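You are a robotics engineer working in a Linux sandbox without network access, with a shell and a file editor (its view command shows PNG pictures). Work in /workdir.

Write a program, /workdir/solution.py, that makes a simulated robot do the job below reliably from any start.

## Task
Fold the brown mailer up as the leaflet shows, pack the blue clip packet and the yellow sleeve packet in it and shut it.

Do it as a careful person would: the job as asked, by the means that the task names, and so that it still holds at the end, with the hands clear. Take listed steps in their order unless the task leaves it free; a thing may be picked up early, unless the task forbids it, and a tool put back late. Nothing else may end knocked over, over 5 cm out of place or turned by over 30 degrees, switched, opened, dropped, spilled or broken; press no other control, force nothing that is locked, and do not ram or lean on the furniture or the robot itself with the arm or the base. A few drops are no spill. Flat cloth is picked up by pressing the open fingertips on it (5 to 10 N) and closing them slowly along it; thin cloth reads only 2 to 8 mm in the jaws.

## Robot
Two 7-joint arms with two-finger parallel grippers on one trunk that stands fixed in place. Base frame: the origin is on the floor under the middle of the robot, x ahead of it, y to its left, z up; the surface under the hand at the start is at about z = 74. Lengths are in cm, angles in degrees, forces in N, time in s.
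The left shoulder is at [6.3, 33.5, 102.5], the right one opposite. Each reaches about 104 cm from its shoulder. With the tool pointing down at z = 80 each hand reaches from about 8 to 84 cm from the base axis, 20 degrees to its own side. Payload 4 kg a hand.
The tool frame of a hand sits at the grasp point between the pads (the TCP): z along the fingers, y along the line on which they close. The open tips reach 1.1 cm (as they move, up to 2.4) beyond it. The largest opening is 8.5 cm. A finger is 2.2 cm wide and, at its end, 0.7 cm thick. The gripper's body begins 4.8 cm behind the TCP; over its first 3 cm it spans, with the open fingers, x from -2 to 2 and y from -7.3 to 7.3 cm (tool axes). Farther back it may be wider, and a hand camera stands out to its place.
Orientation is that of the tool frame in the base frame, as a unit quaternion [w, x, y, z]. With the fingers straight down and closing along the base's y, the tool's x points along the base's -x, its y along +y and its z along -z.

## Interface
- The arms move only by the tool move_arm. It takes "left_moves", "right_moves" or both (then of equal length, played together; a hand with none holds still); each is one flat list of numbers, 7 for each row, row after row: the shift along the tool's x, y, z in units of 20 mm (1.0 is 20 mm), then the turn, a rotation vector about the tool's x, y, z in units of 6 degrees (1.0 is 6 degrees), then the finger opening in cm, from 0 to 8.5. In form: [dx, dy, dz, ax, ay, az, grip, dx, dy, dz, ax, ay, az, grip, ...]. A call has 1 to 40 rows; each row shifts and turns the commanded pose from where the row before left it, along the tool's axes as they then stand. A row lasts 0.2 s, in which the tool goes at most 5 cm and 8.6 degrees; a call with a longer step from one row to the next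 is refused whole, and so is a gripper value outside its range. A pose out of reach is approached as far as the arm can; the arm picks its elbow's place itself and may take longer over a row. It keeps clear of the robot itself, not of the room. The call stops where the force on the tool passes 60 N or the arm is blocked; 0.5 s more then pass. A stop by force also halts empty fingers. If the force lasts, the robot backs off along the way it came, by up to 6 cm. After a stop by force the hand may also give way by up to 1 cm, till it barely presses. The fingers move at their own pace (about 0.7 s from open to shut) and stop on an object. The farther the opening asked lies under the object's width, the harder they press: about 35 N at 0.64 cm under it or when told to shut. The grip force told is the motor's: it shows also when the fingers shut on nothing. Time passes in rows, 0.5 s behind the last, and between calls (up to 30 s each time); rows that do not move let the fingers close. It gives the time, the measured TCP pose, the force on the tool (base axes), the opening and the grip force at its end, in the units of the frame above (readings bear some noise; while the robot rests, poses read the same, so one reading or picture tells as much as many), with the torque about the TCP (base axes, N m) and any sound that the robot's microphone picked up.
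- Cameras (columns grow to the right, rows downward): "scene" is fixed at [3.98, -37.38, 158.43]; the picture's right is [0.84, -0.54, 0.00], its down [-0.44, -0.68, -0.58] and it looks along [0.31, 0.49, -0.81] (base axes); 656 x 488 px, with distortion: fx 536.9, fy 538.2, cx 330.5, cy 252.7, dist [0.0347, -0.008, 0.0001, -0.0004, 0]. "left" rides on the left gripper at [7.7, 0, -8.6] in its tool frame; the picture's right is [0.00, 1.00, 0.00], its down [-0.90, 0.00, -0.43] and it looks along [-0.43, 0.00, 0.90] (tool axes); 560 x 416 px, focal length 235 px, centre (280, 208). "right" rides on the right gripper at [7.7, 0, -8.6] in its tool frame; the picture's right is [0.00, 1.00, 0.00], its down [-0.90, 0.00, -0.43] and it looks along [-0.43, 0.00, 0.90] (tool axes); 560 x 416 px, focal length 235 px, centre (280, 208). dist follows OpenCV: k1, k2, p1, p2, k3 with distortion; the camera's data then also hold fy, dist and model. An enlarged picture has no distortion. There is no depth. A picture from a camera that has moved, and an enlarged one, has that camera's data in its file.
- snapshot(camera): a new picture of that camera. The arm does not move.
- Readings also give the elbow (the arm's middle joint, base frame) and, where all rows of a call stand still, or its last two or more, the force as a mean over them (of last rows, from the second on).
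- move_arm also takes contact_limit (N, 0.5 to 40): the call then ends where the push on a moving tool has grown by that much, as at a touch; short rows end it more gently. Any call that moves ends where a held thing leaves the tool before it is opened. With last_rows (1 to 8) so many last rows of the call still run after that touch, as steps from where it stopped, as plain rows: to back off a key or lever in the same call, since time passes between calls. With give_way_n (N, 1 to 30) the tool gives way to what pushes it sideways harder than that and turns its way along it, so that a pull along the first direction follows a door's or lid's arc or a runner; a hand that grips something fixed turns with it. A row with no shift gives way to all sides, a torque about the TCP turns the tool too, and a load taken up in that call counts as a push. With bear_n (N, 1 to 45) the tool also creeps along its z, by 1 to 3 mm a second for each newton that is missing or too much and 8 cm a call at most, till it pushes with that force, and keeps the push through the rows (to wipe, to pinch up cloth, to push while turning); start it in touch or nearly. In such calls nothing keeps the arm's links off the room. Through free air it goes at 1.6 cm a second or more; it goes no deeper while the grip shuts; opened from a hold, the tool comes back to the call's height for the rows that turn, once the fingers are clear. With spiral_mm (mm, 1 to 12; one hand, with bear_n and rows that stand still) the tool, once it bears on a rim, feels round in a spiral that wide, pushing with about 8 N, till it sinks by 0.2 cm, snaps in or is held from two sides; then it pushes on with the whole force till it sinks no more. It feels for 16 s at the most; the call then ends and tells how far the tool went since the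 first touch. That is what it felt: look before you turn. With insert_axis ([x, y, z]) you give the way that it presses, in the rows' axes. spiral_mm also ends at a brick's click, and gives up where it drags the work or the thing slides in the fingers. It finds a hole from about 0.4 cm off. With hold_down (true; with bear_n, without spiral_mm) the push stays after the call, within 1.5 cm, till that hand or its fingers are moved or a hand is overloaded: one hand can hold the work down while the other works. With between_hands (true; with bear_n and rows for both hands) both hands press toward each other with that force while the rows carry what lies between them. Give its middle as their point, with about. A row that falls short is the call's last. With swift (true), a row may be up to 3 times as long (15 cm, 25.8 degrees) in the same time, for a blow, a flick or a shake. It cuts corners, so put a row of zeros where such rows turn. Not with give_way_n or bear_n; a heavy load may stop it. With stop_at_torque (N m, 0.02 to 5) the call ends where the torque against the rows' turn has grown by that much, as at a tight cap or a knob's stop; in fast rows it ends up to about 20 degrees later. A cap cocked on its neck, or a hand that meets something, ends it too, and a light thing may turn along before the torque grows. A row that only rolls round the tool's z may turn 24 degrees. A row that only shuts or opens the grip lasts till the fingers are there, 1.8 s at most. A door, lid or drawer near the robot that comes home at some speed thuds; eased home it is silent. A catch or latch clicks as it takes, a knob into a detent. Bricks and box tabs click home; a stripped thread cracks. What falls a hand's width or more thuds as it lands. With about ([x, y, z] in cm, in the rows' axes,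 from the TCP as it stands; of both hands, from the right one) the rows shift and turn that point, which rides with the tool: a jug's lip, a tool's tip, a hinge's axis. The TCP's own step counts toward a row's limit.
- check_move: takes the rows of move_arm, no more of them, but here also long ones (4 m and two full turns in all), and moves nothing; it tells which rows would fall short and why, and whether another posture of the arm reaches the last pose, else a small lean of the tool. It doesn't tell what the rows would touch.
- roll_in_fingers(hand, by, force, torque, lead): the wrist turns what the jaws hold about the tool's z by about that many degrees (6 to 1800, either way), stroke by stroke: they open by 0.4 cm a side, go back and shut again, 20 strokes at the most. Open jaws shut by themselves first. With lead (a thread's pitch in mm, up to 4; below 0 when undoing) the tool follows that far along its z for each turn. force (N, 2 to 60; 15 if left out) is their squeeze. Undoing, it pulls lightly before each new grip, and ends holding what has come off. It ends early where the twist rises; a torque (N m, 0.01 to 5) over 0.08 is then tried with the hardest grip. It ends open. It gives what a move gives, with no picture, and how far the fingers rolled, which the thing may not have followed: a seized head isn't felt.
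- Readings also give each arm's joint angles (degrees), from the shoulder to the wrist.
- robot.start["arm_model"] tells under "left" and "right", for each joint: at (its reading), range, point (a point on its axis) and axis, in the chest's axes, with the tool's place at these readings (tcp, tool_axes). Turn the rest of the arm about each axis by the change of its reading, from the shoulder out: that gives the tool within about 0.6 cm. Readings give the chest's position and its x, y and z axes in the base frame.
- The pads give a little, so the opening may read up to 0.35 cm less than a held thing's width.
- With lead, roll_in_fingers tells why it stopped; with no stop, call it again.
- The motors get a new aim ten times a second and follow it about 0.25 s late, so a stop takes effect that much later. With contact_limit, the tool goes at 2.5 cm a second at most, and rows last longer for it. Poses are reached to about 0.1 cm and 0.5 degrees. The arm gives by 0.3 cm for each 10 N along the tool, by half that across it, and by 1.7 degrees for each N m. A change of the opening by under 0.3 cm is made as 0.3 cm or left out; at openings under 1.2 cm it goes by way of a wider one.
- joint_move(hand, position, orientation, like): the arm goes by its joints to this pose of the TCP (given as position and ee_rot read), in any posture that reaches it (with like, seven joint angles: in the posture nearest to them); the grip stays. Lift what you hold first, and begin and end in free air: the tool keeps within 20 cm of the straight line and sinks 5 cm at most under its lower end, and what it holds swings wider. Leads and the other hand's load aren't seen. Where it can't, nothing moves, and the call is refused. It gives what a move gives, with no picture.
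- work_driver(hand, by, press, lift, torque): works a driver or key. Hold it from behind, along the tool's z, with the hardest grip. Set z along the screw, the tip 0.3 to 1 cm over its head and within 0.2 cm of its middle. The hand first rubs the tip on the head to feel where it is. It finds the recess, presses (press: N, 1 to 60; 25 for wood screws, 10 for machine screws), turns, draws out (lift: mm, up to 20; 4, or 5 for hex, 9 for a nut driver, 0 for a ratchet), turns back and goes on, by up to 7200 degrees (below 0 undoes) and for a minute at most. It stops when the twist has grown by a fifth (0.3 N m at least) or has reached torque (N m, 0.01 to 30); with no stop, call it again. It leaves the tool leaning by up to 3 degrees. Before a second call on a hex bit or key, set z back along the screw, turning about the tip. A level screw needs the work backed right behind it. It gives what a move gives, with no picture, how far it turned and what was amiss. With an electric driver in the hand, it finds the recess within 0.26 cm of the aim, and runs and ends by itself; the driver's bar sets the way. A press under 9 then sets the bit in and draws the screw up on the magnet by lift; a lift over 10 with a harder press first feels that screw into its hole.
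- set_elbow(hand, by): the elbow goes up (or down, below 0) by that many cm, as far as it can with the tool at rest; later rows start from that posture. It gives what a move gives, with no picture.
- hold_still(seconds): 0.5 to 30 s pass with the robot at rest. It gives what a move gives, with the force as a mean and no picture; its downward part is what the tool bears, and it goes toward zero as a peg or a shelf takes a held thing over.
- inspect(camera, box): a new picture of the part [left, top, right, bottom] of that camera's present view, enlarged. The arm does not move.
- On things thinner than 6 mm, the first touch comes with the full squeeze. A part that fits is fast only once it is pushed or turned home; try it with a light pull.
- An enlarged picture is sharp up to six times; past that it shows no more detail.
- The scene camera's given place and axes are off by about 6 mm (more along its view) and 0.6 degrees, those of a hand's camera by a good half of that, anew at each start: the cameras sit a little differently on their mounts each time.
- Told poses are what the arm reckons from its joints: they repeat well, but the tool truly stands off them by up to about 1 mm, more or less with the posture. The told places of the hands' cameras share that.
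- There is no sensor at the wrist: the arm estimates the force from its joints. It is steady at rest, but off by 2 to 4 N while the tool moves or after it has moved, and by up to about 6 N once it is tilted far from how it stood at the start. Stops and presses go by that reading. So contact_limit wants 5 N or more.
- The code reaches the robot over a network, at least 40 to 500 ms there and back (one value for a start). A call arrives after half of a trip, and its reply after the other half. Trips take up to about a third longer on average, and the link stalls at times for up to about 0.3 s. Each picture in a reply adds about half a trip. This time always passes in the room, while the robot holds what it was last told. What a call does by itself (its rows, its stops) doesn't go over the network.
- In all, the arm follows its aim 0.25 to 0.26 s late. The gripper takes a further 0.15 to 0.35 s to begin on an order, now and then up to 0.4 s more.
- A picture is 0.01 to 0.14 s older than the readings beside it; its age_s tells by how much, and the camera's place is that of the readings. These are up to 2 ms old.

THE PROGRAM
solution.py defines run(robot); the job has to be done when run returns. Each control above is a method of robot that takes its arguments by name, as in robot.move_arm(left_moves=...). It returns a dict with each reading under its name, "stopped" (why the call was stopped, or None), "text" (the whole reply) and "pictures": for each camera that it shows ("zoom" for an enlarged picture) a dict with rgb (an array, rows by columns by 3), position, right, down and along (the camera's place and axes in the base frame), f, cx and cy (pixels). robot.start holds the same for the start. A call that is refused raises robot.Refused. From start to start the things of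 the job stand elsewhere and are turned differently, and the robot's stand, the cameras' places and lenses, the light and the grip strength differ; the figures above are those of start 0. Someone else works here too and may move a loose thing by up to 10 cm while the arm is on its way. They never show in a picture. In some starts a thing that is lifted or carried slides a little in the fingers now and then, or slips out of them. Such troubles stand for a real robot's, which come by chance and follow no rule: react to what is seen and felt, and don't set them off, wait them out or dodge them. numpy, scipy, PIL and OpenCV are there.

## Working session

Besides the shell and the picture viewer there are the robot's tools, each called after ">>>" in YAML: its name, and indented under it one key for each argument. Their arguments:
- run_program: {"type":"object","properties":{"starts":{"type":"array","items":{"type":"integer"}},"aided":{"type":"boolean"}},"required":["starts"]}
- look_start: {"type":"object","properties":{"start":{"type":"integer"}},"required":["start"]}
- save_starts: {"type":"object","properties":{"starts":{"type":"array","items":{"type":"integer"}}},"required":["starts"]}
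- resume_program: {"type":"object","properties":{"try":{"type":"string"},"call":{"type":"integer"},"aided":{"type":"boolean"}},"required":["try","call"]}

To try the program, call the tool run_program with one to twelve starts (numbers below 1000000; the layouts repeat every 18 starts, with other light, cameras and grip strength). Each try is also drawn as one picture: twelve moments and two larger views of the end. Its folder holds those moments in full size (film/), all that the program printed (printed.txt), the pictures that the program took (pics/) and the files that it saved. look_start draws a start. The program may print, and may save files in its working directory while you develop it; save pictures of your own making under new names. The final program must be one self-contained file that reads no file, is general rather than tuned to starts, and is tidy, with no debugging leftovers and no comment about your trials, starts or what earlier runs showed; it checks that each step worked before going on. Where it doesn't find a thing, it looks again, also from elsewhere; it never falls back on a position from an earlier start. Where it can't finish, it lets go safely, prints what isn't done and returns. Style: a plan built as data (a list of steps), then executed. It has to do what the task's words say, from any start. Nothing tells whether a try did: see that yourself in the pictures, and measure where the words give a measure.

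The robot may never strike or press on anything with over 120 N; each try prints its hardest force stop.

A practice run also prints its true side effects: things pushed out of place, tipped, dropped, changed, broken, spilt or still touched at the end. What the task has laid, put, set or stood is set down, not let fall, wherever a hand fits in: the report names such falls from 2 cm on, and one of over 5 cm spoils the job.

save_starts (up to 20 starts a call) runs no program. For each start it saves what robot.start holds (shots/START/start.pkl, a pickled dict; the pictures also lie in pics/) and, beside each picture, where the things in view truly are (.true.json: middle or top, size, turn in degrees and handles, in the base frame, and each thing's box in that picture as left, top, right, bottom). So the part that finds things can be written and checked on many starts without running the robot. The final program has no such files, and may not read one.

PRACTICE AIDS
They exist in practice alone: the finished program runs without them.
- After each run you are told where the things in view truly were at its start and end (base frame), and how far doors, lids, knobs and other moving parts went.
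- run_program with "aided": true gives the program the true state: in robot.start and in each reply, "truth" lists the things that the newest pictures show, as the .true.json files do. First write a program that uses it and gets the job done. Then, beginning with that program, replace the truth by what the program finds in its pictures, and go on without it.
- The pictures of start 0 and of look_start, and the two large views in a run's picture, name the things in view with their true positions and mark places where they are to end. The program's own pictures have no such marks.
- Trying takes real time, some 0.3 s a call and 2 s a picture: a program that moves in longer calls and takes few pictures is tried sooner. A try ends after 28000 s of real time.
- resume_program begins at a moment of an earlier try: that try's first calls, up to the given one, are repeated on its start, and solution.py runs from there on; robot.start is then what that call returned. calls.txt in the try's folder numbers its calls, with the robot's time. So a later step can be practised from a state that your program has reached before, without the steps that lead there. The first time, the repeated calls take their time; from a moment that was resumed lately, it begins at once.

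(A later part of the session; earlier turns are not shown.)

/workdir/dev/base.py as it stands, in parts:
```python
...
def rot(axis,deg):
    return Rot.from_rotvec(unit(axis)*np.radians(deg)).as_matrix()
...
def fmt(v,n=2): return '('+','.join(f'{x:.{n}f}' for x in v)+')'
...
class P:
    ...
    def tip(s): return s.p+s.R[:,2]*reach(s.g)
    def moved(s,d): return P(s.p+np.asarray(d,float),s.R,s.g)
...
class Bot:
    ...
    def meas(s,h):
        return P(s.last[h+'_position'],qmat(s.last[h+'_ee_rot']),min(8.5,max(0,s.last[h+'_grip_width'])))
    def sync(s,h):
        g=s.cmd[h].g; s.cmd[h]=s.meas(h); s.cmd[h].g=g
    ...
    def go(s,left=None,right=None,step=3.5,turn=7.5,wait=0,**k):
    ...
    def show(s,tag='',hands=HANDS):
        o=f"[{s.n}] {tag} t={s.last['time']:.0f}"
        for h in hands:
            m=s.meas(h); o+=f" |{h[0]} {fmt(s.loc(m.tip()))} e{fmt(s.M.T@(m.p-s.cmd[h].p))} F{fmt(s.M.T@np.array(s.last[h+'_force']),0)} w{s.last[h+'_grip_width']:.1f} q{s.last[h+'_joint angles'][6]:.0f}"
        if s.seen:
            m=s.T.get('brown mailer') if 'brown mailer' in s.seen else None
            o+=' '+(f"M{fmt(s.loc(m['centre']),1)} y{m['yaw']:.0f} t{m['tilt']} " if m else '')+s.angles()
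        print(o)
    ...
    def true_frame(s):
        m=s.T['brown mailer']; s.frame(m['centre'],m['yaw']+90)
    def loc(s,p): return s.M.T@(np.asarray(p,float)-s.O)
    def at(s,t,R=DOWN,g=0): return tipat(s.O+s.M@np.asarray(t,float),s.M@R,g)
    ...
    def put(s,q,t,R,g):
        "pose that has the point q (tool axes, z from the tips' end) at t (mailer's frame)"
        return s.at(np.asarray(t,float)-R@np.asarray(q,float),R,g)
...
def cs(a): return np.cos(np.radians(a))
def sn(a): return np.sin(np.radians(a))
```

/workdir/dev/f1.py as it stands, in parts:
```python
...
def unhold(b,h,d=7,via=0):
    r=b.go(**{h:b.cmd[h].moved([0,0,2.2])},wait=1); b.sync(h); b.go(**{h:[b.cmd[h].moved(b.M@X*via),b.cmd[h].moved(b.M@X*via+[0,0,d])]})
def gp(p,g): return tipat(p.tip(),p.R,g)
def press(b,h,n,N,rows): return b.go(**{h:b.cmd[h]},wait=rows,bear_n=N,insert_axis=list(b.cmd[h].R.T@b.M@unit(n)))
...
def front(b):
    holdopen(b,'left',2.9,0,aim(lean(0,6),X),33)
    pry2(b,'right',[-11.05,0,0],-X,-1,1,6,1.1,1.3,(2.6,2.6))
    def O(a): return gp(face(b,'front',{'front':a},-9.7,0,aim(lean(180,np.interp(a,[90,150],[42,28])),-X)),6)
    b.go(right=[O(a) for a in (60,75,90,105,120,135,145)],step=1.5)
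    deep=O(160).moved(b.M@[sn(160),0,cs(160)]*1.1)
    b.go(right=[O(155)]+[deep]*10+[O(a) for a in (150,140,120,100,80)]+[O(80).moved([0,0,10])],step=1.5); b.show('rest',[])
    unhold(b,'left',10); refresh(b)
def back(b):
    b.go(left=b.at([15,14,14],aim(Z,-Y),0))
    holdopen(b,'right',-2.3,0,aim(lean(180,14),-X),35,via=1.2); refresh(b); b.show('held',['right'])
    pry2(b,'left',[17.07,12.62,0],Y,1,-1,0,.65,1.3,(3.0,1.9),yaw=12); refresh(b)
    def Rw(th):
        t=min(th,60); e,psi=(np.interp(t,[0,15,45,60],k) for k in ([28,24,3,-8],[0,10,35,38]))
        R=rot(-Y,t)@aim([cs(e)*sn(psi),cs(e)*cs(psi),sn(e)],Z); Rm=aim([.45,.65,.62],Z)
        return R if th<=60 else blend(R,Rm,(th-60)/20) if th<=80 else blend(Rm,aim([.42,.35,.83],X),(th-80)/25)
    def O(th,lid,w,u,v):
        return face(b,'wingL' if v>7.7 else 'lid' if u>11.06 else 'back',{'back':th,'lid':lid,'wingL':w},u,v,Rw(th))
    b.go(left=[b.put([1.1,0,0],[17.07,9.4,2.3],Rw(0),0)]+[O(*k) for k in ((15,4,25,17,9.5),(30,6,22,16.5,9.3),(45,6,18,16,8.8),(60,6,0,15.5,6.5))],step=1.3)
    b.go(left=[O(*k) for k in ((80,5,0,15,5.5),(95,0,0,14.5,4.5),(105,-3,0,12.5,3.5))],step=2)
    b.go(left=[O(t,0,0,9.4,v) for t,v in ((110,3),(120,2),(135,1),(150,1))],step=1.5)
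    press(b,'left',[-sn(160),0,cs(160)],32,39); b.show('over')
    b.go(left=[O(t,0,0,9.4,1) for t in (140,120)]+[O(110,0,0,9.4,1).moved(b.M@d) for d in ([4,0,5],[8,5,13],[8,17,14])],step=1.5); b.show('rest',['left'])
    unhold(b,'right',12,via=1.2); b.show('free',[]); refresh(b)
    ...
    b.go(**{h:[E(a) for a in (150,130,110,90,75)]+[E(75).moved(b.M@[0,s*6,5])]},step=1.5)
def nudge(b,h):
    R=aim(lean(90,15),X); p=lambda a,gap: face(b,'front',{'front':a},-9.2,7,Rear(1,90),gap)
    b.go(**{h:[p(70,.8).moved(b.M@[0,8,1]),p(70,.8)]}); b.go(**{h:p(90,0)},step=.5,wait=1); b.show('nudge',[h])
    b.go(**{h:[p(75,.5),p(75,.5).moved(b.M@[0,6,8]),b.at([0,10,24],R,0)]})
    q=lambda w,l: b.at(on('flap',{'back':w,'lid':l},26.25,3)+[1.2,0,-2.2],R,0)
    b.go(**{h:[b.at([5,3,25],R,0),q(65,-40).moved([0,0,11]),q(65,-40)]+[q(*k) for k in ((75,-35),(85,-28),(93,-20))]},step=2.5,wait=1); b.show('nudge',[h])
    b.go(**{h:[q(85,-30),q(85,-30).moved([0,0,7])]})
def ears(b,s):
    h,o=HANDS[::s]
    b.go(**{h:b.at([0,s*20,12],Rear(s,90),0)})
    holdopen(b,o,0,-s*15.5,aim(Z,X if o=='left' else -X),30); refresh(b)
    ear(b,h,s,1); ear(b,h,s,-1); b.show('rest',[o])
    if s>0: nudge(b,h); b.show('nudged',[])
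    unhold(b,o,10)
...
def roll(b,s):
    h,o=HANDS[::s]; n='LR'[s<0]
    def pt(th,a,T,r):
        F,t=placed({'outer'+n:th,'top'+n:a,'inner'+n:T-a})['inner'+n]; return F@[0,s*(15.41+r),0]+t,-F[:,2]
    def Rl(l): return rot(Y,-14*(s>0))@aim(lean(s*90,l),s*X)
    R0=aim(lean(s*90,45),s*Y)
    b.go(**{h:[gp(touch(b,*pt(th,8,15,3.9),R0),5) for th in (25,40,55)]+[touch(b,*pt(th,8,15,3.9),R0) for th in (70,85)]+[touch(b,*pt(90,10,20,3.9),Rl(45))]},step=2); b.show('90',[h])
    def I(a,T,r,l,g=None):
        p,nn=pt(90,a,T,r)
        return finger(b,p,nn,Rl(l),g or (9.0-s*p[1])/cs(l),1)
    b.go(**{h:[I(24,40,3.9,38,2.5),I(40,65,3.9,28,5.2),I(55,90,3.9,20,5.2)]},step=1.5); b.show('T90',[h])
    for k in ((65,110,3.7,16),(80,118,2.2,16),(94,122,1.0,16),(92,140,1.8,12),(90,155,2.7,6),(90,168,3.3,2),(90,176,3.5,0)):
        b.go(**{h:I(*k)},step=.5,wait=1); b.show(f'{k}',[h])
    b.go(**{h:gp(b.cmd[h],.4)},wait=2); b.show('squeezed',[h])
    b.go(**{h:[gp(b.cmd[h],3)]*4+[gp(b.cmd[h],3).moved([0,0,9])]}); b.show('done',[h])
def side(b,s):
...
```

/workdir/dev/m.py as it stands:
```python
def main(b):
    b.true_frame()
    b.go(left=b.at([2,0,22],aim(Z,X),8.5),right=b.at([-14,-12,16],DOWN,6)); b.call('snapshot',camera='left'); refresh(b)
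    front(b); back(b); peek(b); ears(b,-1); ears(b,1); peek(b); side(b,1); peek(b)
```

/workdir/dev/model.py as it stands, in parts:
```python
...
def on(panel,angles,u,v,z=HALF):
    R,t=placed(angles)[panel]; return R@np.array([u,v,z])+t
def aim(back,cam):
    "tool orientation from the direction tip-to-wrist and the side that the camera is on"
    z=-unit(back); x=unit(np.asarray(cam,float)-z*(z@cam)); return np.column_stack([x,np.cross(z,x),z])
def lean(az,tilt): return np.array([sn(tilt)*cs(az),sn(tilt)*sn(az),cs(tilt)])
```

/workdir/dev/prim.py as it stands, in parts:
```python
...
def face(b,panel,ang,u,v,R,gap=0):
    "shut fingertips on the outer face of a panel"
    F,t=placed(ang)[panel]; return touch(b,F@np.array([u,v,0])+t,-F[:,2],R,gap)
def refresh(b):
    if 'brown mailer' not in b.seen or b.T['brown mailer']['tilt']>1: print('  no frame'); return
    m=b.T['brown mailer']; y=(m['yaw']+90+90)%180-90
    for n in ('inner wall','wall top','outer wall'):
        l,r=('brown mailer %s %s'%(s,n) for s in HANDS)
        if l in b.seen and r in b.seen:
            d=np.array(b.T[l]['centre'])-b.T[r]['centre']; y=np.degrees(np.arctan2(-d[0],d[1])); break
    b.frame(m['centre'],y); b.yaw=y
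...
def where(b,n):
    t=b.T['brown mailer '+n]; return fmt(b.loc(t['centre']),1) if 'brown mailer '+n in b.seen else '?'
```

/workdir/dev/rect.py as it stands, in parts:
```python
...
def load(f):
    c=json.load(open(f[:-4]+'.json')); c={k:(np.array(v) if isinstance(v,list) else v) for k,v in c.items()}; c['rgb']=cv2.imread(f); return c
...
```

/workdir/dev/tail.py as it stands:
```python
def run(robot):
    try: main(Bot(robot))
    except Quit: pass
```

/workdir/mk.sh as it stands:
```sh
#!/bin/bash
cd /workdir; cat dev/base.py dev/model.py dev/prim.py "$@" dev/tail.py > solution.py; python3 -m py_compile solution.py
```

>>> resume_program:
  try: "039_start10"
  call: 1
  aided: true

```text
start 10: the program ran to its end; ended at 238 s after 90 calls; force stops 0; side effects: none; picture: runs/041_start10/film.png
truly, at the start (base frame, cm): brown mailer middle [39.0, 18.6, 74.1], turned -91.0 degrees; blue clip packet middle [45.9, -17.6, 76.2], turned -109.0 degrees; brown mailer inside top [39.4, 18.6, 74.3], turned -91.0 degrees; yellow sleeve packet middle [37.4, -14.7, 76.2], turned -109.0 degrees; brown mailer left lid wing middle [55.2, 28.3, 74.1], turned to 0.0 degrees (shut 90.0, open 0.0); brown mailer left back ear middle [47.1, 29.3, 74.1], turned to 0.0 degrees (shut 90.0, open 0.0); spares work board middle [40.7, -15.8, 74.7], turned -109.0 degrees; brown mailer left wall top middle [39.2, 33.7, 74.1], turned to -0.0 degrees (shut 90.0, open 0.0); brown mailer left inner wall middle [39.3, 36.9, 74.1], turned to -0.0 degrees (shut 90.0, open 0.0); brown mailer left outer wall middle [39.2, 30.4, 74.1], turned to -0.0 degrees (shut 90.0, open 0.0); brown mailer lid middle [55.1, 18.4, 74.1], turned to -0.0 degrees (shut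 90.0, open 0.0); brown mailer back wall middle [47.2, 18.5, 74.1], turned to -0.0 degrees (shut 90.0, open 0.0); brown mailer tuck flap middle [62.7, 18.3, 74.1], turned to -0.0 degrees (shut 90.0, open 0.0); brown mailer left front ear middle [31.2, 29.5, 74.1], turned to -0.0 degrees (shut 90.0, open 0.0); brown mailer right inner wall middle [38.8, 0.4, 74.1], turned to -0.0 degrees (shut 90.0, open 0.0); brown mailer right wall top middle [38.8, 3.6, 74.1], turned to -0.0 degrees (shut 90.0, open 0.0)
truly, at the end (base frame, cm): brown mailer middle [41.0, 18.3, 74.1], turned -97.0 degrees; blue clip packet middle [45.9, -17.6, 76.2], turned -109.0 degrees; brown mailer inside top [41.4, 18.3, 74.3], turned -97.0 degrees; yellow sleeve packet middle [37.4, -14.7, 76.2], turned -109.0 degrees; brown mailer right front ear middle [36.3, 10.4, 77.4], turned to 91.6 degrees (shut 90.0, open 0.0); brown mailer left inner wall middle [42.3, 28.1, 80.5], turned to 70.1 degrees (shut 90.0, open 0.0); brown mailer right back ear middle [42.8, 9.6, 77.0], turned to 92.6 degrees (shut 90.0, open 0.0); brown mailer left lid wing middle [49.7, 27.1, 84.5], turned to 12.7 degrees (shut 90.0, open 0.0); brown mailer right lid wing middle [47.5, 7.5, 84.3], turned to 0.7 degrees (shut 90.0, open 0.0); brown mailer lid middle [48.8, 17.3, 84.2], turned to -32.9 degrees (shut 90.0, open 0.0); brown mailer left wall top middle [42.6, 30.7, 79.1], turned to 37.2 degrees (shut 90.0, open 0.0); brown mailer back wall middle [46.1, 17.7, 77.1], turned to 89.9 degrees (shut 90.0, open 0.0); brown mailer front wall middle [35.2, 19.1, 77.0], turned to 76.6 degrees (shut 90.0, open 0.0); brown mailer left front ear middle [38.5, 27.3, 77.4], turned to 87.3 degrees (shut 90.0, open 0.0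); brown mailer right outer wall middle [39.5, 6.6, 74.2], turned to 0.5 degrees (shut 90.0, open 0.0); brown mailer left back ear middle [45.0, 26.4, 77.0], turned to 90.0 degrees (shut 90.0, open 0.0)
truly, parts that move: brown mailer left lid wing turns from 90 (shut) to 0 (open) degrees: 0 at the start, 0 to 31.3 on the way, 12.7 at the end; brown mailer left back ear turns from 90 (shut) to 0 (open) degrees: 0 at the start, -76.9 to 162.7 on the way, 90 at the end; brown mailer left wall top turns from 90 (shut) to 0 (open) degrees: -0 at the start, -0.1 to 71.9 on the way, 37.2 at the end; brown mailer left inner wall turns from 90 (shut) to 0 (open) degrees: -0 at the start, -0 to 122.7 on the way, 70.1 at the end; brown mailer left outer wall turns from 90 (shut) to 0 (open) degrees: -0 at the start, -0 to 90.5 on the way, 90.5 at the end; brown mailer lid turns from 90 (shut) to 0 (open) degrees: -0 at the start, -76.9 to 7.8 on the way, -32.9 at the end; brown mailer back wall turns from 90 (shut) to 0 (open) degrees: -0 at the start, -0 to 160.6 on the way, 89.9 at the end; brown mailer tuck flap turns from 90 (shut) to 0 (open) degrees: -0 at the start, -0 to 1.1 on the way, 1.1 at the end
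7,0.12,-0.06) F(-0,-1,1) w5.0 q-62 |r (0.11,-3.44,0.38) e(0.06,0.03,0.00) F(-5,-10,34) w0.0 q39 M(0.1,0.0,0.1) y-97 t0 BW=92 FW=74 LBE=94 LIW=8 LOW=13 LWT=9 lid=-32 RBE=93 RFE=92 RLW=1
[77] 90 t=214 |l (-0.05,8.03,10.57) e(-0.06,0.15,0.02) F(1,-1,2) w0.0 q-1 M(0.1,0.0,0.1) y-97 t0 BW=92 FW=74 LBE=94 LFE=91 LIW=7 LLW=13 LOW=90 LWT=8 lid=-32 RBE=93 RFE=92
[78] T90 t=216 |l (0.24,7.45,6.04) e(-0.01,0.31,0.04) F(2,4,4) w5.2 q-24 M(0.1,0.1,0.1) y-97 t0 BW=92 FW=74 LBE=94 LFE=97 LIW=15 LLW=13 LOW=90 LWT=70 lid=-32 RBE=93 RFE=92
[79] (65, 110, 3.7, 16) t=218 |l (0.23,7.39,5.17) e(0.04,0.42,0.21) F(-0,9,10) w4.5 q-28 M(0.1,0.1,0.1) y-97 t0 BW=92 FW=75 LBE=94 LFE=93 LIW=33 LLW=13 LOW=88 LWT=72 lid=-32 RBE=93 RFE=92
[80] (80, 118, 2.2, 16) t=219 |l (0.17,7.79,5.23) e(0.03,0.11,0.03) F(2,-0,4) w3.0 q-28 M(0.1,0.1,0.1) y-97 t0 BW=91 FW=75 LBE=94 LFE=90 LIW=47 LLW=13 LOW=87 LWT=69 lid=-32 RBE=93 RFE=92
[82] (94, 122, 1.0, 16) t=221 |l (0.01,8.23,5.67) e(-0.08,0.03,-0.00) F(-2,-1,2) w1.9 q-27 M(0.1,0.1,0.1) y-97 t0 BW=91 FW=75 LBE=94 LFE=93 LIW=58 LLW=13 LOW=89 LWT=66 lid=-32 RBE=93 RFE=92
[83] (92, 140, 1.8, 12) t=223 |l (0.24,8.06,5.15) e(0.15,0.20,0.37) F(-1,6,13) w2.2 q-31 M(0.1,0.1,0.1) y-97 t0 BW=91 FW=75 LBE=94 LFE=93 LIW=68 LLW=13 LOW=89 LWT=65 lid=-32 RBE=93 RFE=92
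[84] (90, 155, 2.7, 6) t=225 |l (0.02,7.92,3.89) e(-0.03,0.06,0.17) F(-3,1,6) w2.2 q-40 M(0.1,0.1,0.1) y-97 t0 BW=91 FW=75 LBE=95 LFE=94 LIW=93 LLW=13 LOW=90 LWT=58 lid=-32 RBE=93 RFE=92
[85] (90, 168, 3.3, 2) t=227 |l (0.02,8.19,3.06) e(-0.01,0.06,0.16) F(-2,-1,5) w1.9 q-45 M(0.1,0.1,0.1) y-97 t0 BW=91 FW=75 LBE=91 LFE=89 LIW=112 LLW=13 LOW=90 LWT=51 lid=-32 RBE=93 RFE=92
[86] (90, 176, 3.5, 0) t=229 |l (0.04,8.36,2.86) e(0.04,-0.02,0.27) F(-1,-1,9) w1.5 q-47 M(0.1,0.1,0.1) y-97 t0 BW=91 FW=76 LBE=90 LFE=90 LIW=121 LLW=13 LOW=90 LWT=49 lid=-32 RBE=93 RFE=92
[87] squeezed t=231 |l (0.02,8.63,2.78) e(0.02,0.24,0.20) F(0,1,4) w0.9 q-46 M(0.1,0.1,0.1) y-97 t0 BW=91 FW=76 LBE=90 LFE=90 LIW=123 LLW=13 LOW=90 LWT=56 lid=-32 RBE=93 RFE=92
[88] done t=235 |l (-0.01,8.39,11.57) e(-0.01,0.02,-0.02) F(-1,-2,1) w3.0 q-28 M(0.3,0.2,0.1) y-97 t0 BW=90 FW=77 LBE=90 LFE=87 LIW=70 LLW=13 LWT=37 lid=-33 RBE=93 RFE=92 ROW=0
[90] SHORT t=237 |l (0.57,8.68,12.28) e(0.54,0.43,0.67) F(-2,15,21) w3.0 q-20 |r (-0.12,-5.37,7.67) e(-0.11,-1.76,-2.79) F(2,-16,-20) w0.0 q37 M(0.2,0.1,0.1) y-97 t0 BW=90 FW=77 LBE=90 LFE=87 LIW=70 LLW=13 LWT=37 lid=-33 RBE=93 RFE=92 RLW=1 ROW=0
{'right': [53.1, 43.5, 3.8, 81.6, -8.6, 51.2, 36.9]}
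```

```bash
cd /workdir; head -12 runs/041_start10/printed.txt | cut -c1-200
```

```text
[12] rest t=32 M(0.5,-0.1,0.1) y-91 t0 FW=82 LFE=-31 RFE=-31
[17] held t=41 |r (-2.15,-0.04,0.49) e(0.00,0.00,0.00) F(-3,-5,22) w8.6 q85 M(0.0,0.0,0.1) y-91 t0 FW=82 LFE=-31 RFE=-31
[27] over t=74 |l (1.61,1.41,1.62) e(0.00,0.00,0.00) F(6,5,32) w0.0 q-5 |r (-2.26,0.14,0.40) e(0.19,0.12,-0.10) F(-2,-6,33) w8.7 q85 M(0.2,-0.1,0.1) y-95 t0 BW=161 FW=81 LBE=-77 LFE=-31 LLW=13 lid=-77
[28] rest t=80 |l (12.23,17.64,16.92) e(-0.42,-0.37,-1.57) F(-1,-4,1) w0.0 q6 M(0.2,-0.1,0.1) y-95 t0 BW=91 FW=81 LBE=-43 LFE=-31 LLW=13 lid=-36 RBE=-43 RFE=-31
[31] free t=84 M(0.1,-0.1,0.1) y-95 t0 BW=90 FW=81 LBE=-43 LFE=-31 LLW=13 lid=-36 RBE=-43 RFE=-31
[33] look t=86 M(0.0,0.0,0.1) y-95 t0 FW=81 LBE=-43 LFE=-31 LLW=13 lid=-36 RBE=-43 RFE=-31
[44] rest t=125 |l (-0.46,15.09,0.17) e(0.04,0.02,-0.01) F(-4,-2,30) w8.6 q-26 M(0.0,0.0,0.1) y-95 t0 LBE=-42 LFE=-31 LLW=13 RBE=93 RFE=92 RLW=1 RWT=1
[57] rest t=167 |r (0.13,-15.49,0.16) e(0.10,0.01,-0.08) F(-5,-5,30) w8.7 q114 M(0.1,-0.1,0.1) y-95 t0 LBE=94 LFE=89 LLW=13 RBE=94 RFE=92 RLW=1
[59] nudge t=171 |l (-6.29,7.04,4.25) e(-0.27,0.04,0.08) F(-5,0,2) w0.0 q88 M(1.0,-0.0,0.5) y-97 t2 FW=78 LBE=94 LFE=89 RBE=96 RFE=94 RLW=1 ROW=2
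[61] nudge t=181 |l (10.47,2.93,18.24) e(-0.02,-0.07,-0.12) F(2,-3,1) w0.0 q-20 M(1.0,-0.0,0.2) y-97 t0 BW=93 FW=74 LLW=13 lid=-15 RBE=93 RFE=92 RLW=1 TF=1
[62] nudged t=182 M(1.0,-0.0,0.1) y-97 t0 BW=92 FW=74 LLW=13 lid=-32 RBE=93 RFE=92 RLW=1 TF=1
[67] look t=188 M(0.9,-0.0,0.1) y-97 t0 FW=74 LFE=89 LLW=13 lid=-32 RBE=93 RFE=92 RLW=1 TF=1
```

```bash
cd /workdir; python3 - <<'E'
s=open('dev/f1.py').read()
i=s.index("    b.go(right=[O(a) for a in (60,75"); j=s.index("    unhold(b,'left',10)")
s=s[:i]+'''    b.go(right=[O(a) for a in (60,75,90,105,120,135,145,155)],step=1.5)
    press(b,'right',[sn(160),0,cs(160)],24,12); b.show('over',[])
    b.go(right=[O(a) for a in (150,140,120,100,80)]+[O(80).moved([0,0,10])],step=1.5); b.show('rest',[])
'''+s[j:]
s=s.replace("cs(160)],32,39)","cs(160)],34,22)")
i=s.index('def nudge('); j=s.index('def ears(')
s=s[:i]+'''def nudge(b,h):
    R=aim(lean(-90,10),-X); p=lambda a,gap: face(b,'front',{'front':a},-10,3,aim(lean(180,35),-X),gap)
    b.go(**{h:[b.at([-9,-12,10],aim(lean(200,30),-X),0),p(68,.8).moved(b.M@[-1,0,6]),p(68,.8)]}); b.go(**{h:p(94,0)},step=.5,wait=1); b.show('nudge',[h])
    b.go(**{h:[p(75,.5),p(75,.5).moved(b.M@[0,0,8]),b.at([0,-3,24],R,0)]})
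    q=lambda w,l: b.at(on('flap',{'back':w,'lid':l},26.25,-3)+[1.2,0,-2.2],R,0)
    b.go(**{h:[q(70,-40).moved([0,0,9]),q(70,-40)]+[q(*k) for k in ((78,-35),(85,-28),(92,-22))]},step=2.5,wait=1); b.show('nudge',[])
    b.go(**{h:[q(85,-32),q(85,-32).moved([0,0,7])]})
'''+s[j:]
s=s.replace("if s>0: nudge(b,h);","if s<0: nudge(b,h);")
s=s.replace("gp(b.cmd[h],3).moved([0,0,9])]}); b.show('done',[h])","gp(b.cmd[h],3).moved([0,0,7]),gp(b.cmd[h],3).moved(b.M@[0,s*10,12])]}); b.show('done',[h])")
s=s.replace("b.go(**{h:I(*k)},step=.5,wait=1); b.show(f'{k}',[h])","b.go(**{h:I(*k)},step=.5,wait=1); b.show(f'{k[1]}',[h])")
open('dev/f1.py','w').write(s)
E
sed -i 's/ears(b,-1); ears(b,1);/ears(b,1); ears(b,-1);/' dev/m.py; ./mk.sh dev/f1.py dev/m.py
```

```text
(no output)
```

>>> resume_program:
  try: "039_start10"
  call: 1
  aided: true

```text
start 10: the program ran to its end; ended at 151 s after 56 calls; force stops 0; side effects: mailer left roll is still touched; mailer left inner is still touched; picture: runs/042_start10/film.png
truly, at the start (base frame, cm): brown mailer middle [39.0, 18.6, 74.1], turned -91.0 degrees; blue clip packet middle [45.9, -17.6, 76.2], turned -109.0 degrees; brown mailer inside top [39.4, 18.6, 74.3], turned -91.0 degrees; yellow sleeve packet middle [37.4, -14.7, 76.2], turned -109.0 degrees; brown mailer left lid wing middle [55.2, 28.3, 74.1], turned to 0.0 degrees (shut 90.0, open 0.0); brown mailer left back ear middle [47.1, 29.3, 74.1], turned to 0.0 degrees (shut 90.0, open 0.0); spares work board middle [40.7, -15.8, 74.7], turned -109.0 degrees; brown mailer left wall top middle [39.2, 33.7, 74.1], turned to -0.0 degrees (shut 90.0, open 0.0); brown mailer left inner wall middle [39.3, 36.9, 74.1], turned to -0.0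 degrees (shut 90.0, open 0.0); brown mailer left outer wall middle [39.2, 30.4, 74.1], turned to -0.0 degrees (shut 90.0, open 0.0); brown mailer lid middle [55.1, 18.4, 74.1], turned to -0.0 degrees (shut 90.0, open 0.0); brown mailer back wall middle [47.2, 18.5, 74.1], turned to -0.0 degrees (shut 90.0, open 0.0); brown mailer tuck flap middle [62.7, 18.3, 74.1], turned to -0.0 degrees (shut 90.0, open 0.0); brown mailer left front ear middle [31.2, 29.5, 74.1], turned to -0.0 degrees (shut 90.0, open 0.0); brown mailer right inner wall middle [38.8, 0.4, 74.1], turned to -0.0 degrees (shut 90.0, open 0.0); brown mailer right wall top middle [38.8, 3.6, 74.1], turned to -0.0 degrees (shut 90.0, open 0.0)
truly, at the end (base frame, cm): brown mailer middle [41.1, 13.7, 74.2], turned -100.0 degrees; brown mailer inside top [41.5, 13.7, 74.3], turned -100.0 degrees; yellow sleeve packet middle [37.2, -16.4, 76.2], turned -102.0 degrees; brown mailer left inner wall middle [44.4, 31.7, 74.2], turned to 1.6 degrees (shut 90.0, open 0.0); brown mailer left wall top middle [43.8, 28.6, 74.1], turned to -0.6 degrees (shut 90.0, open 0.0); brown mailer left outer wall middle [43.2, 25.3, 74.2], turned to -0.1 degrees (shut 90.0, open 0.0); brown mailer left front ear middle [36.3, 25.1, 76.8], turned to -35.1 degrees (shut 90.0, open 0.0); brown mailer right front ear middle [32.6, 4.8, 76.8], turned to -34.7 degrees (shut 90.0, open 0.0); brown mailer right inner wall middle [37.9, -4.3, 74.2], turned to 0.8 degrees (shut 90.0, open 0.0); brown mailer right wall top middle [38.5, -1.1, 74.2], turned to 0.1 degrees (shut 90.0, open 0.0); brown mailer right outer wall middle [39.0, 2.1, 74.2], turned to 0.0 degrees (shut 90.0, open 0.0); brown mailer left back ear middle [50.9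, 22.9, 74.2], turned to 0.1 degrees (shut 90.0, open 0.0); brown mailer right back ear middle [47.1, 1.7, 74.2], turned to 0.5 degrees (shut 90.0, open 0.0); spares work board middle [40.5, -17.2, 74.7], turned -102.0 degrees; brown mailer front wall middle [35.7, 14.7, 77.0], turned to 82.8 degrees (shut 90.0, open 0.0); brown mailer left lid wing middle [58.7, 20.6, 74.2], turned to 0.0 degrees (shut 90.0, open 0.0)
truly, parts that move: brown mailer left lid wing turns from 90 (shut) to 0 (open) degrees: 0 at the start, 0 to 0 on the way, 0 at the end; brown mailer left back ear turns from 90 (shut) to 0 (open) degrees: 0 at the start, -0.3 to 0.1 on the way, 0.1 at the end; brown mailer left wall top turns from 90 (shut) to 0 (open) degrees: -0 at the start, -0.6 to 0.2 on the way, -0.6 at the end; brown mailer left inner wall turns from 90 (shut) to 0 (open) degrees: -0 at the start, -0 to 1.6 on the way, 1.6 at the end; brown mailer left outer wall turns from 90 (shut) to 0 (open) degrees: -0 at the start, -0.1 to 0.7 on the way, -0.1 at the end; brown mailer lid turns from 90 (shut) to 0 (open) degrees: -0 at the start, -0.1 to 0.1 on the way, 0 at the end; brown mailer back wall turns from 90 (shut) to 0 (open) degrees: -0 at the start, -0.1 to 3 on the way, -0.1 at the end; brown mailer tuck flap turns from 90 (shut) to 0 (open) degrees: -0 at the start, -0 to -0 on the way, 0 at the end
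[12] over t=29 M(0.5,-0.1,0.1) y-90 t0 FW=160 LFE=-73 RFE=-73
[14] rest t=34 M(0.5,-0.1,0.1) y-90 t0 FW=87 LFE=-35 RFE=-35
[19] held t=43 |r (-2.22,0.09,0.51) e(0.00,0.00,0.00) F(-3,-6,23) w8.6 q84 M(0.0,0.0,0.1) y-91 t0 FW=86 LFE=-35 RFE=-35
[29] over t=74 |l (1.22,1.05,0.65) e(0.00,0.00,0.00) F(6,-0,35) w0.0 q-5 |r (-2.26,0.24,0.44) e(0.16,0.22,-0.07) F(-2,-6,33) w8.6 q85 M(-0.0,0.1,0.1) y-92 t0 FW=85 LFE=-35 LOW=1 RFE=-35
[30] rest t=80 |l (12.41,17.80,16.93) e(-0.23,-0.22,-1.55) F(-0,-4,0) w0.0 q5 M(-0.0,0.1,0.1) y-92 t0 FW=85 LFE=-35 LOW=1 RFE=-35
[32] free t=83 M(0.1,0.0,0.2) y-92 t0 FW=85 LFE=-35 LOW=0 RFE=-35
[34] look t=85 M(0.0,0.0,0.2) y-92 t0 FW=85 LFE=-35 LOW=0 RFE=-35
[45] rest t=123 |r (0.49,-15.53,-0.04) e(0.48,-0.04,-0.27) F(1,-7,29) w8.8 q102 M(1.5,-4.8,0.1) y-100 t0 FW=83 LFE=-35 RBE=0 RFE=-35 RIW=1 RWT=1
  NOTE 56 right hand out of reach, approached as far as the arm can: row 3 (row 3: joint 4 at its end (1 is at the shoulder); short by 1.8 cm and 1.0 degrees)
[56] SHORT t=151 |l (-4.89,19.38,-0.04) e(0.00,0.04,-0.01) F(-4,-6,30) w8.7 q0 |r (-5.10,-16.42,7.41) e(4.77,-6.03,5.51) F(-0,-1,1) w0.0 q141 M(0.0,0.0,0.2) y-100 t0 FW=83 LFE=-35 LIW=2 LWT=-1 RBE=0 RFE=-35 RIW=1
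{'right': [-11.9, 47.8, -46.8, 145.0, 11.9, -27.5, 140.7]}
```

```bash
cd /workdir
cat tmp/lay.py | head -60; python3 tmp/lay.py 2>&1 | head -30
```

```text
import json,glob,numpy as np
for i in range(18):
    T={}
    for f in glob.glob(f'/workdir/shots/{i}/pics/*.true.json'):
        for t in json.load(open(f))['things']: T[t['name']]=t
    def rect(t):
        a=np.radians(t['yaw']); R=np.array([[np.cos(a),-np.sin(a)],[np.sin(a),np.cos(a)]])
        return np.array([t['centre'][:2]+R@(np.array(s)*t['size'][:2])/2 for s in((1,1),(1,-1),(-1,-1),(-1,1))])
    m=T['brown mailer']; o=f"{i:2d} M {m['centre'][0]:.0f},{m['centre'][1]:.0f} yaw {m['yaw']+90:.0f}"
    for n in ('spares work board','mailer leaflet'):
        if n in T:
            r=rect(T[n]); o+=f" | {n[:6]} x {r[:,0].min():.0f}..{r[:,0].max():.0f} y {r[:,1].min():.0f}..{r[:,1].max():.0f} yaw {T[n]['yaw']:.0f}"
    print(o,[n for n in T if not n.startswith(('brown','spares','mailer','blue','yellow'))])
 0 M 30,20 yaw 11 | spares x 24..50 y -33..-6 yaw 140 | mailer x 62..85 y -11..32 yaw -95 []
 1 M 39,21 yaw -10 | spares x 40..66 y -32..-9 yaw 65 []
 2 M 39,18 yaw -27 | spares x 40..64 y -34..-8 yaw 154 []
 3 M 32,15 yaw 30 | spares x 28..49 y -34..-8 yaw 18 []
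 4 M 40,23 yaw 36 | spares x 40..58 y -34..-10 yaw 6 []
 5 M 38,7 yaw 29 | spares x 34..58 y -45..-18 yaw 32 []
 6 M 41,18 yaw 22 | spares x 40..62 y -27..-1 yaw -158 []
 7 M 59,17 yaw -28 | spares x 53..77 y -32..-6 yaw -30 []
 8 M 41,21 yaw 30 | spares x 34..60 y -33..-7 yaw -131 []
 9 M 38,26 yaw 2 | spares x 34..60 y -26..-5 yaw 107 []
10 M 39,19 yaw -1 | spares x 28..54 y -26..-5 yaw -109 []
11 M 47,21 yaw -3 | spares x 40..67 y -20..4 yaw -61 []
12 M 36,19 yaw 6 | spares x 36..63 y -36..-11 yaw -54 | mailer x 61..88 y -1..44 yaw -79 []
13 M 46,17 yaw 20 | spares x 29..56 y -33..-9 yaw -123 []
14 M 48,9 yaw -20 | spares x 43..70 y -37..-12 yaw 59 []
15 M 37,17 yaw 32 | spares x 39..59 y -33..-8 yaw 165 | mailer x 65..88 y -6..37 yaw -95 []
16 M 39,23 yaw -24 | spares x 24..46 y -23..-7 yaw 93 | mailer x 67..89 y -14..29 yaw -94 []
17 M 32,18 yaw -29 | spares x 33..58 y -31..-12 yaw 78 | mailer x 64..85 y -24..19 yaw -93 []
```

```bash
cd /workdir; cat dev/rect.py | head -30; python3 - <<'E'
import pickle,numpy as np,cv2
ims=[]
for i in range(18):
    S=pickle.load(open(f'shots/{i}/start.pkl','rb'))
    c=S['pictures']['scene']
    if i==0: print(c.keys())
    # top view of the table plane
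    s=3.0; xs=np.arange(95,5,-1/s); ys=np.arange(65,-45,-1/s)
    Xg,Yg=np.meshgrid(xs,ys,indexing='ij'); Pw=np.stack([Xg,Yg,np.full_like(Xg,74)],-1)-c['position']
    z=Pw@c['along']; x=Pw@c['right']/z; y=Pw@c['down']/z; r2=x*x+y*y; k=c['dist']; d=1+k[0]*r2+k[1]*r2*r2
    im=cv2.remap(c['rgb'][...,::-1].copy(),(c['cx']+c['f']*x*d).astype('f4'),(c['cy']+c['fy']*y*d).astype('f4'),1)
    for gx in range(20,100,20): cv2.line(im,(0,int((95-gx)*s)),(12,int((95-gx)*s)),(0,0,255),1); cv2.putText(im,str(gx),(13,int((95-gx)*s)+4),0,.35,(0,0,255))
    cv2.putText(im,str(i),(290,20),0,.7,(0,255,255),2); ims.append(im)
    print(i,np.round(S['left_position']),np.round(S['right_position']),np.round(S['chest position'],1),np.round(c['position']),np.round(S['left_joint angles']),np.round(S['right_joint angles']))
cv2.imwrite('tmp/m.png',np.vstack([np.hstack(ims[i:i+6]) for i in range(0,18,6)]))
E
```

```text
import json,cv2,numpy as np
def load(f):
    c=json.load(open(f[:-4]+'.json')); c={k:(np.array(v) if isinstance(v,list) else v) for k,v in c.items()}; c['rgb']=cv2.imread(f); return c
def proj(c,p):
    d=p-c['position']; z=d@c['along']; x=d@c['right']/z; y=d@c['down']/z
    if 'dist' in c:
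        k1,k2,p1,p2,k3=c['dist']; r=x*x+y*y; s=1+k1*r+k2*r*r+k3*r**3
        x,y=x*s+2*p1*x*y+p2*(r+2*x*x),y*s+p1*(r+2*y*y)+2*p2*x*y
    return c['cx']+c['f']*x,c['cy']+c.get('fy',c['f'])*y
def rect(c,O,yaw,ur,vr,s,z=74.3):
    u,v=np.meshgrid(np.arange(ur[1],ur[0],-1/s),np.arange(vr[1],vr[0],-1/s),indexing='ij')
    a=np.radians(yaw); p=np.stack([O[0]+u*np.cos(a)-v*np.sin(a),O[1]+u*np.sin(a)+v*np.cos(a),u*0+z],-1)
    x,y=proj(c,p); return cv2.remap(c['rgb'],x.astype('f')-.5,y.astype('f')-.5,cv2.INTER_CUBIC)
def grid(im,ur,vr,s):
    o=im.copy()
    for u in range(int(ur[0]),int(ur[1])+1):
        y=int(round((ur[1]-u)*s)); cv2.line(o,(0,y),(im.shape[1],y),(255,0,0),1); cv2.putText(im,str(u),(0,y),0,.4,(0,0,255))
    for v in range(int(vr[0]),int(vr[1])+1):
        x=int(round((vr[1]-v)*s)); cv2.line(o,(x,0),(x,im.shape[0]),(255,0,0),1); cv2.putText(im,str(v),(x,12),0,.4,(0,0,255))
    return cv2.addWeighted(im,.8,o,.2,0)
dict_keys(['position', 'right', 'down', 'along', 'f', 'cx', 'cy', 'fy', 'dist', 'model', 'age_s', 'rgb'])
0 [ 53.  33. 100.] [ 51. -19. 103.] [ -0.    0.  102.5] [  4. -37. 158.] [  30.   29.   48.   86.  -22.   75. -160.] [-10.  30. -46.  79.  22.  80. 144.]
1 [ 49.  24. 103.] [ 51. -19. 104.] [ -0.   -0.  102.5] [ 12.  73. 138.] [ -6.  21. -27.  86.  10.  75. 159.] [-11.  30. -48.  77.  22.  83. 144.]
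2 [ 46.  28. 108.] [ 53. -13. 101.] [  0.   -0.  102.5] [ 25.  -9. 175.] [-32.  21. -55.  84.  17.  84. 157.] [  0.  34. -40.  74.  21.  80. 141.]
3 [ 48.  25. 101.] [ 51. -18.  98.] [ -0.    0.  102.5] [ 14. -16. 172.] [-28.  29. -60.  90.  26.  76. 145.] [-11.  33. -48.  84.  25.  74. 141.]
4 [51. 36. 99.] [ 43. -17. 107.] [ -0.    0.  102.5] [ 17.  71. 147.] [  29.   27.   51.   90.  -22.   73. -155.] [ -9.  18. -45.  86.  13.  82. 144.]
5 [ 45.   9. 108.] [ 46. -29. 103.] [  0.   -0.  102.5] [ 39.  73. 135.] [ 17.  22. -22.  75.   8.  85. 142.] [-42.  38. -85.  91.  38.  86. 136.]
6 [ 49.  23. 104.] [ 52. -17. 103.] [ -0.    0.  102.5] [  7. -39. 151.] [-21.  29. -55.  83.  23.  80. 146.] [ -7.  32. -46.  76.  22.  81. 142.]
7 [ 55.  32. 100.] [ 49. -23. 100.] [ -0.    0.  102.5] [ 65. -59. 150.] [-31.  39. -61.  78.  34.  82. 151.] [-25.  32. -60.  88.  28.  76. 141.]
8 [55. 31. 99.] [ 52. -16.  99.] [ -0.    0.  102.5] [  1.  12. 206.] [-23.  34. -44.  80.  24.  76. 158.] [ -5.  34. -43.  81.  23.  74. 141.]
9 [ 49.  39. 105.] [ 53. -11.  97.] [  0.    0.  102.5] [  5. -23. 158.] [  15.   19.   33.   85.  -10.   79. -162.] [  8.  35. -29.  76.  17.  73. 142.]
10 [ 53.  34. 100.] [ 51. -19.  99.] [  0.   -0.  102.5] [-11. -46. 180.] [-42.  48. -82.  84.  47.  88. 142.] [-11.  33. -48.  84.  25.  75. 141.]
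11 [50. 37. 98.] [ 52. -15. 104.] [ -0.    0.  102.5] [ 14. -21. 153.] [  33.   30.   60.   93.  -27.   72. -148.] [ -1.  32. -40.  72.  20.  83. 143.]
12 [ 47.  27. 106.] [ 50. -22. 101.] [  0.   -0.  102.5] [  8. -42. 155.] [-31.  24. -58.  85.  21.  82. 152.] [-20.  32. -57.  86.  27.  77. 141.]
13 [55. 30. 98.] [ 42. -19. 107.] [  0.    0.  102.5] [ 10.  99. 164.] [-34.  49. -78.  81.  48.  87. 139.] [-15.  16. -48.  90.  12.  80. 146.]
14 [ 43.  16. 105.] [ 47. -28. 107.] [ -0.   -0.  102.5] [ 42.  64. 139.] [ -2.  18. -37.  88.  11.  78. 144.] [-40.  32. -79.  84.  32.  89. 142.]
15 [ 51.  20. 104.] [ 52. -16.  98.] [  0.    0.  102.5] [ -1. -33. 157.] [ -7.  26. -38.  78.  16.  81. 150.] [ -2.  34. -39.  81.  22.  73. 142.]
16 [ 47.  27. 107.] [ 53. -13. 100.] [ -0.   -0.  102.5] [ 19.  80. 144.] [-29.  22. -54.  84.  18.  83. 155.] [  1.  35. -40.  75.  22.  77. 140.]
17 [ 48.  26. 100.] [ 52. -17. 104.] [ -0.   -0.  102.5] [  3. -42. 152.] [-19.  24. -41.  93.  16.  70. 155.] [ -7.  31. -45.  75.  22.  82. 143.]
```

View /workdir/tmp/m.png

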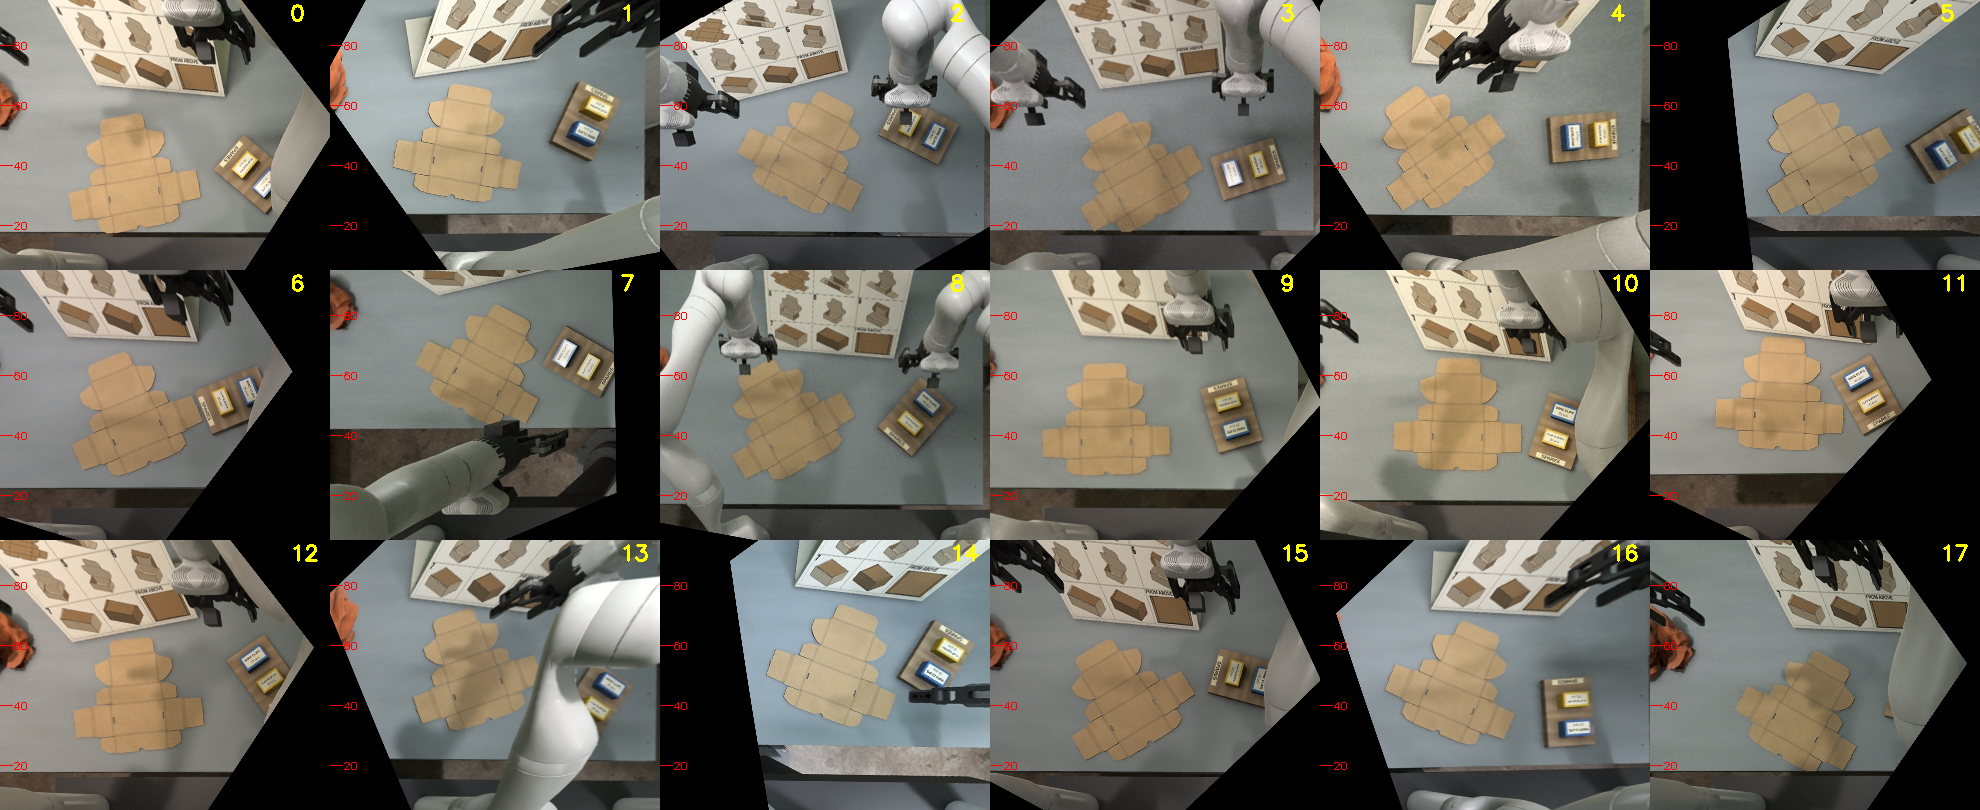

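```bash
cd /workdir
cat > dev/m.py <<'E'
def main(b):
    b.true_frame(); refresh(b); b.cmd['left'].g=0; b.cmd['right'].g=8.5
    h='left'; out=Y; side=1; cam=-1; g=0; yaw=12; edge=np.array([17.07,12.62,0])
    al=np.cross(Z,out)*side; R0=aim(Z,out*cam); w=g/2+.7
    s=np.sign(R0[:,1]@al); A=[-1.1*cam,s*w,0]
    def R(y,r,back=0): return rot(np.cross(Z,out),back)@rot(Z,y*side)@rot(out,r*side)@R0
    def a(o,z,r): return b.put(A,edge-out*o+Z*z+al*w,R(yaw,r),g)
    def sh(t):
        m=b.meas(h); print(t,fmt(b.loc(m.tip()+m.R@A)),fmt(b.M.T@np.array(b.last['left_force']),0),b.last['left_grip_width'],b.T['brown mailer left lid wing']['now'],where(b,'left lid wing'),fmt(b.M.T@np.degrees(Rot.from_matrix(m.R@b.cmd[h].R.T).as_rotvec()),1))
    b.go(**{h:[a(-.9,6,0),a(-.9,1.5,0)]},wait=1); sh('above'); b.sync(h)
    b.go(**{h:[a(-.9,.4,0),a(-.7,-.35,0)]},step=1); sh('down')
    for o in (-.2,.3,.8,1.3):
        b.go(**{h:a(o,-.35,0)},step=.6); sh(o)
    for z,r in ((0,4),(.26,8),(.65,21)):
        b.go(**{h:a(1.3,z,r)},step=.6,turn=5); sh(z)
E
./mk.sh dev/f1.py dev/m.py
```

```text
(no output)
```

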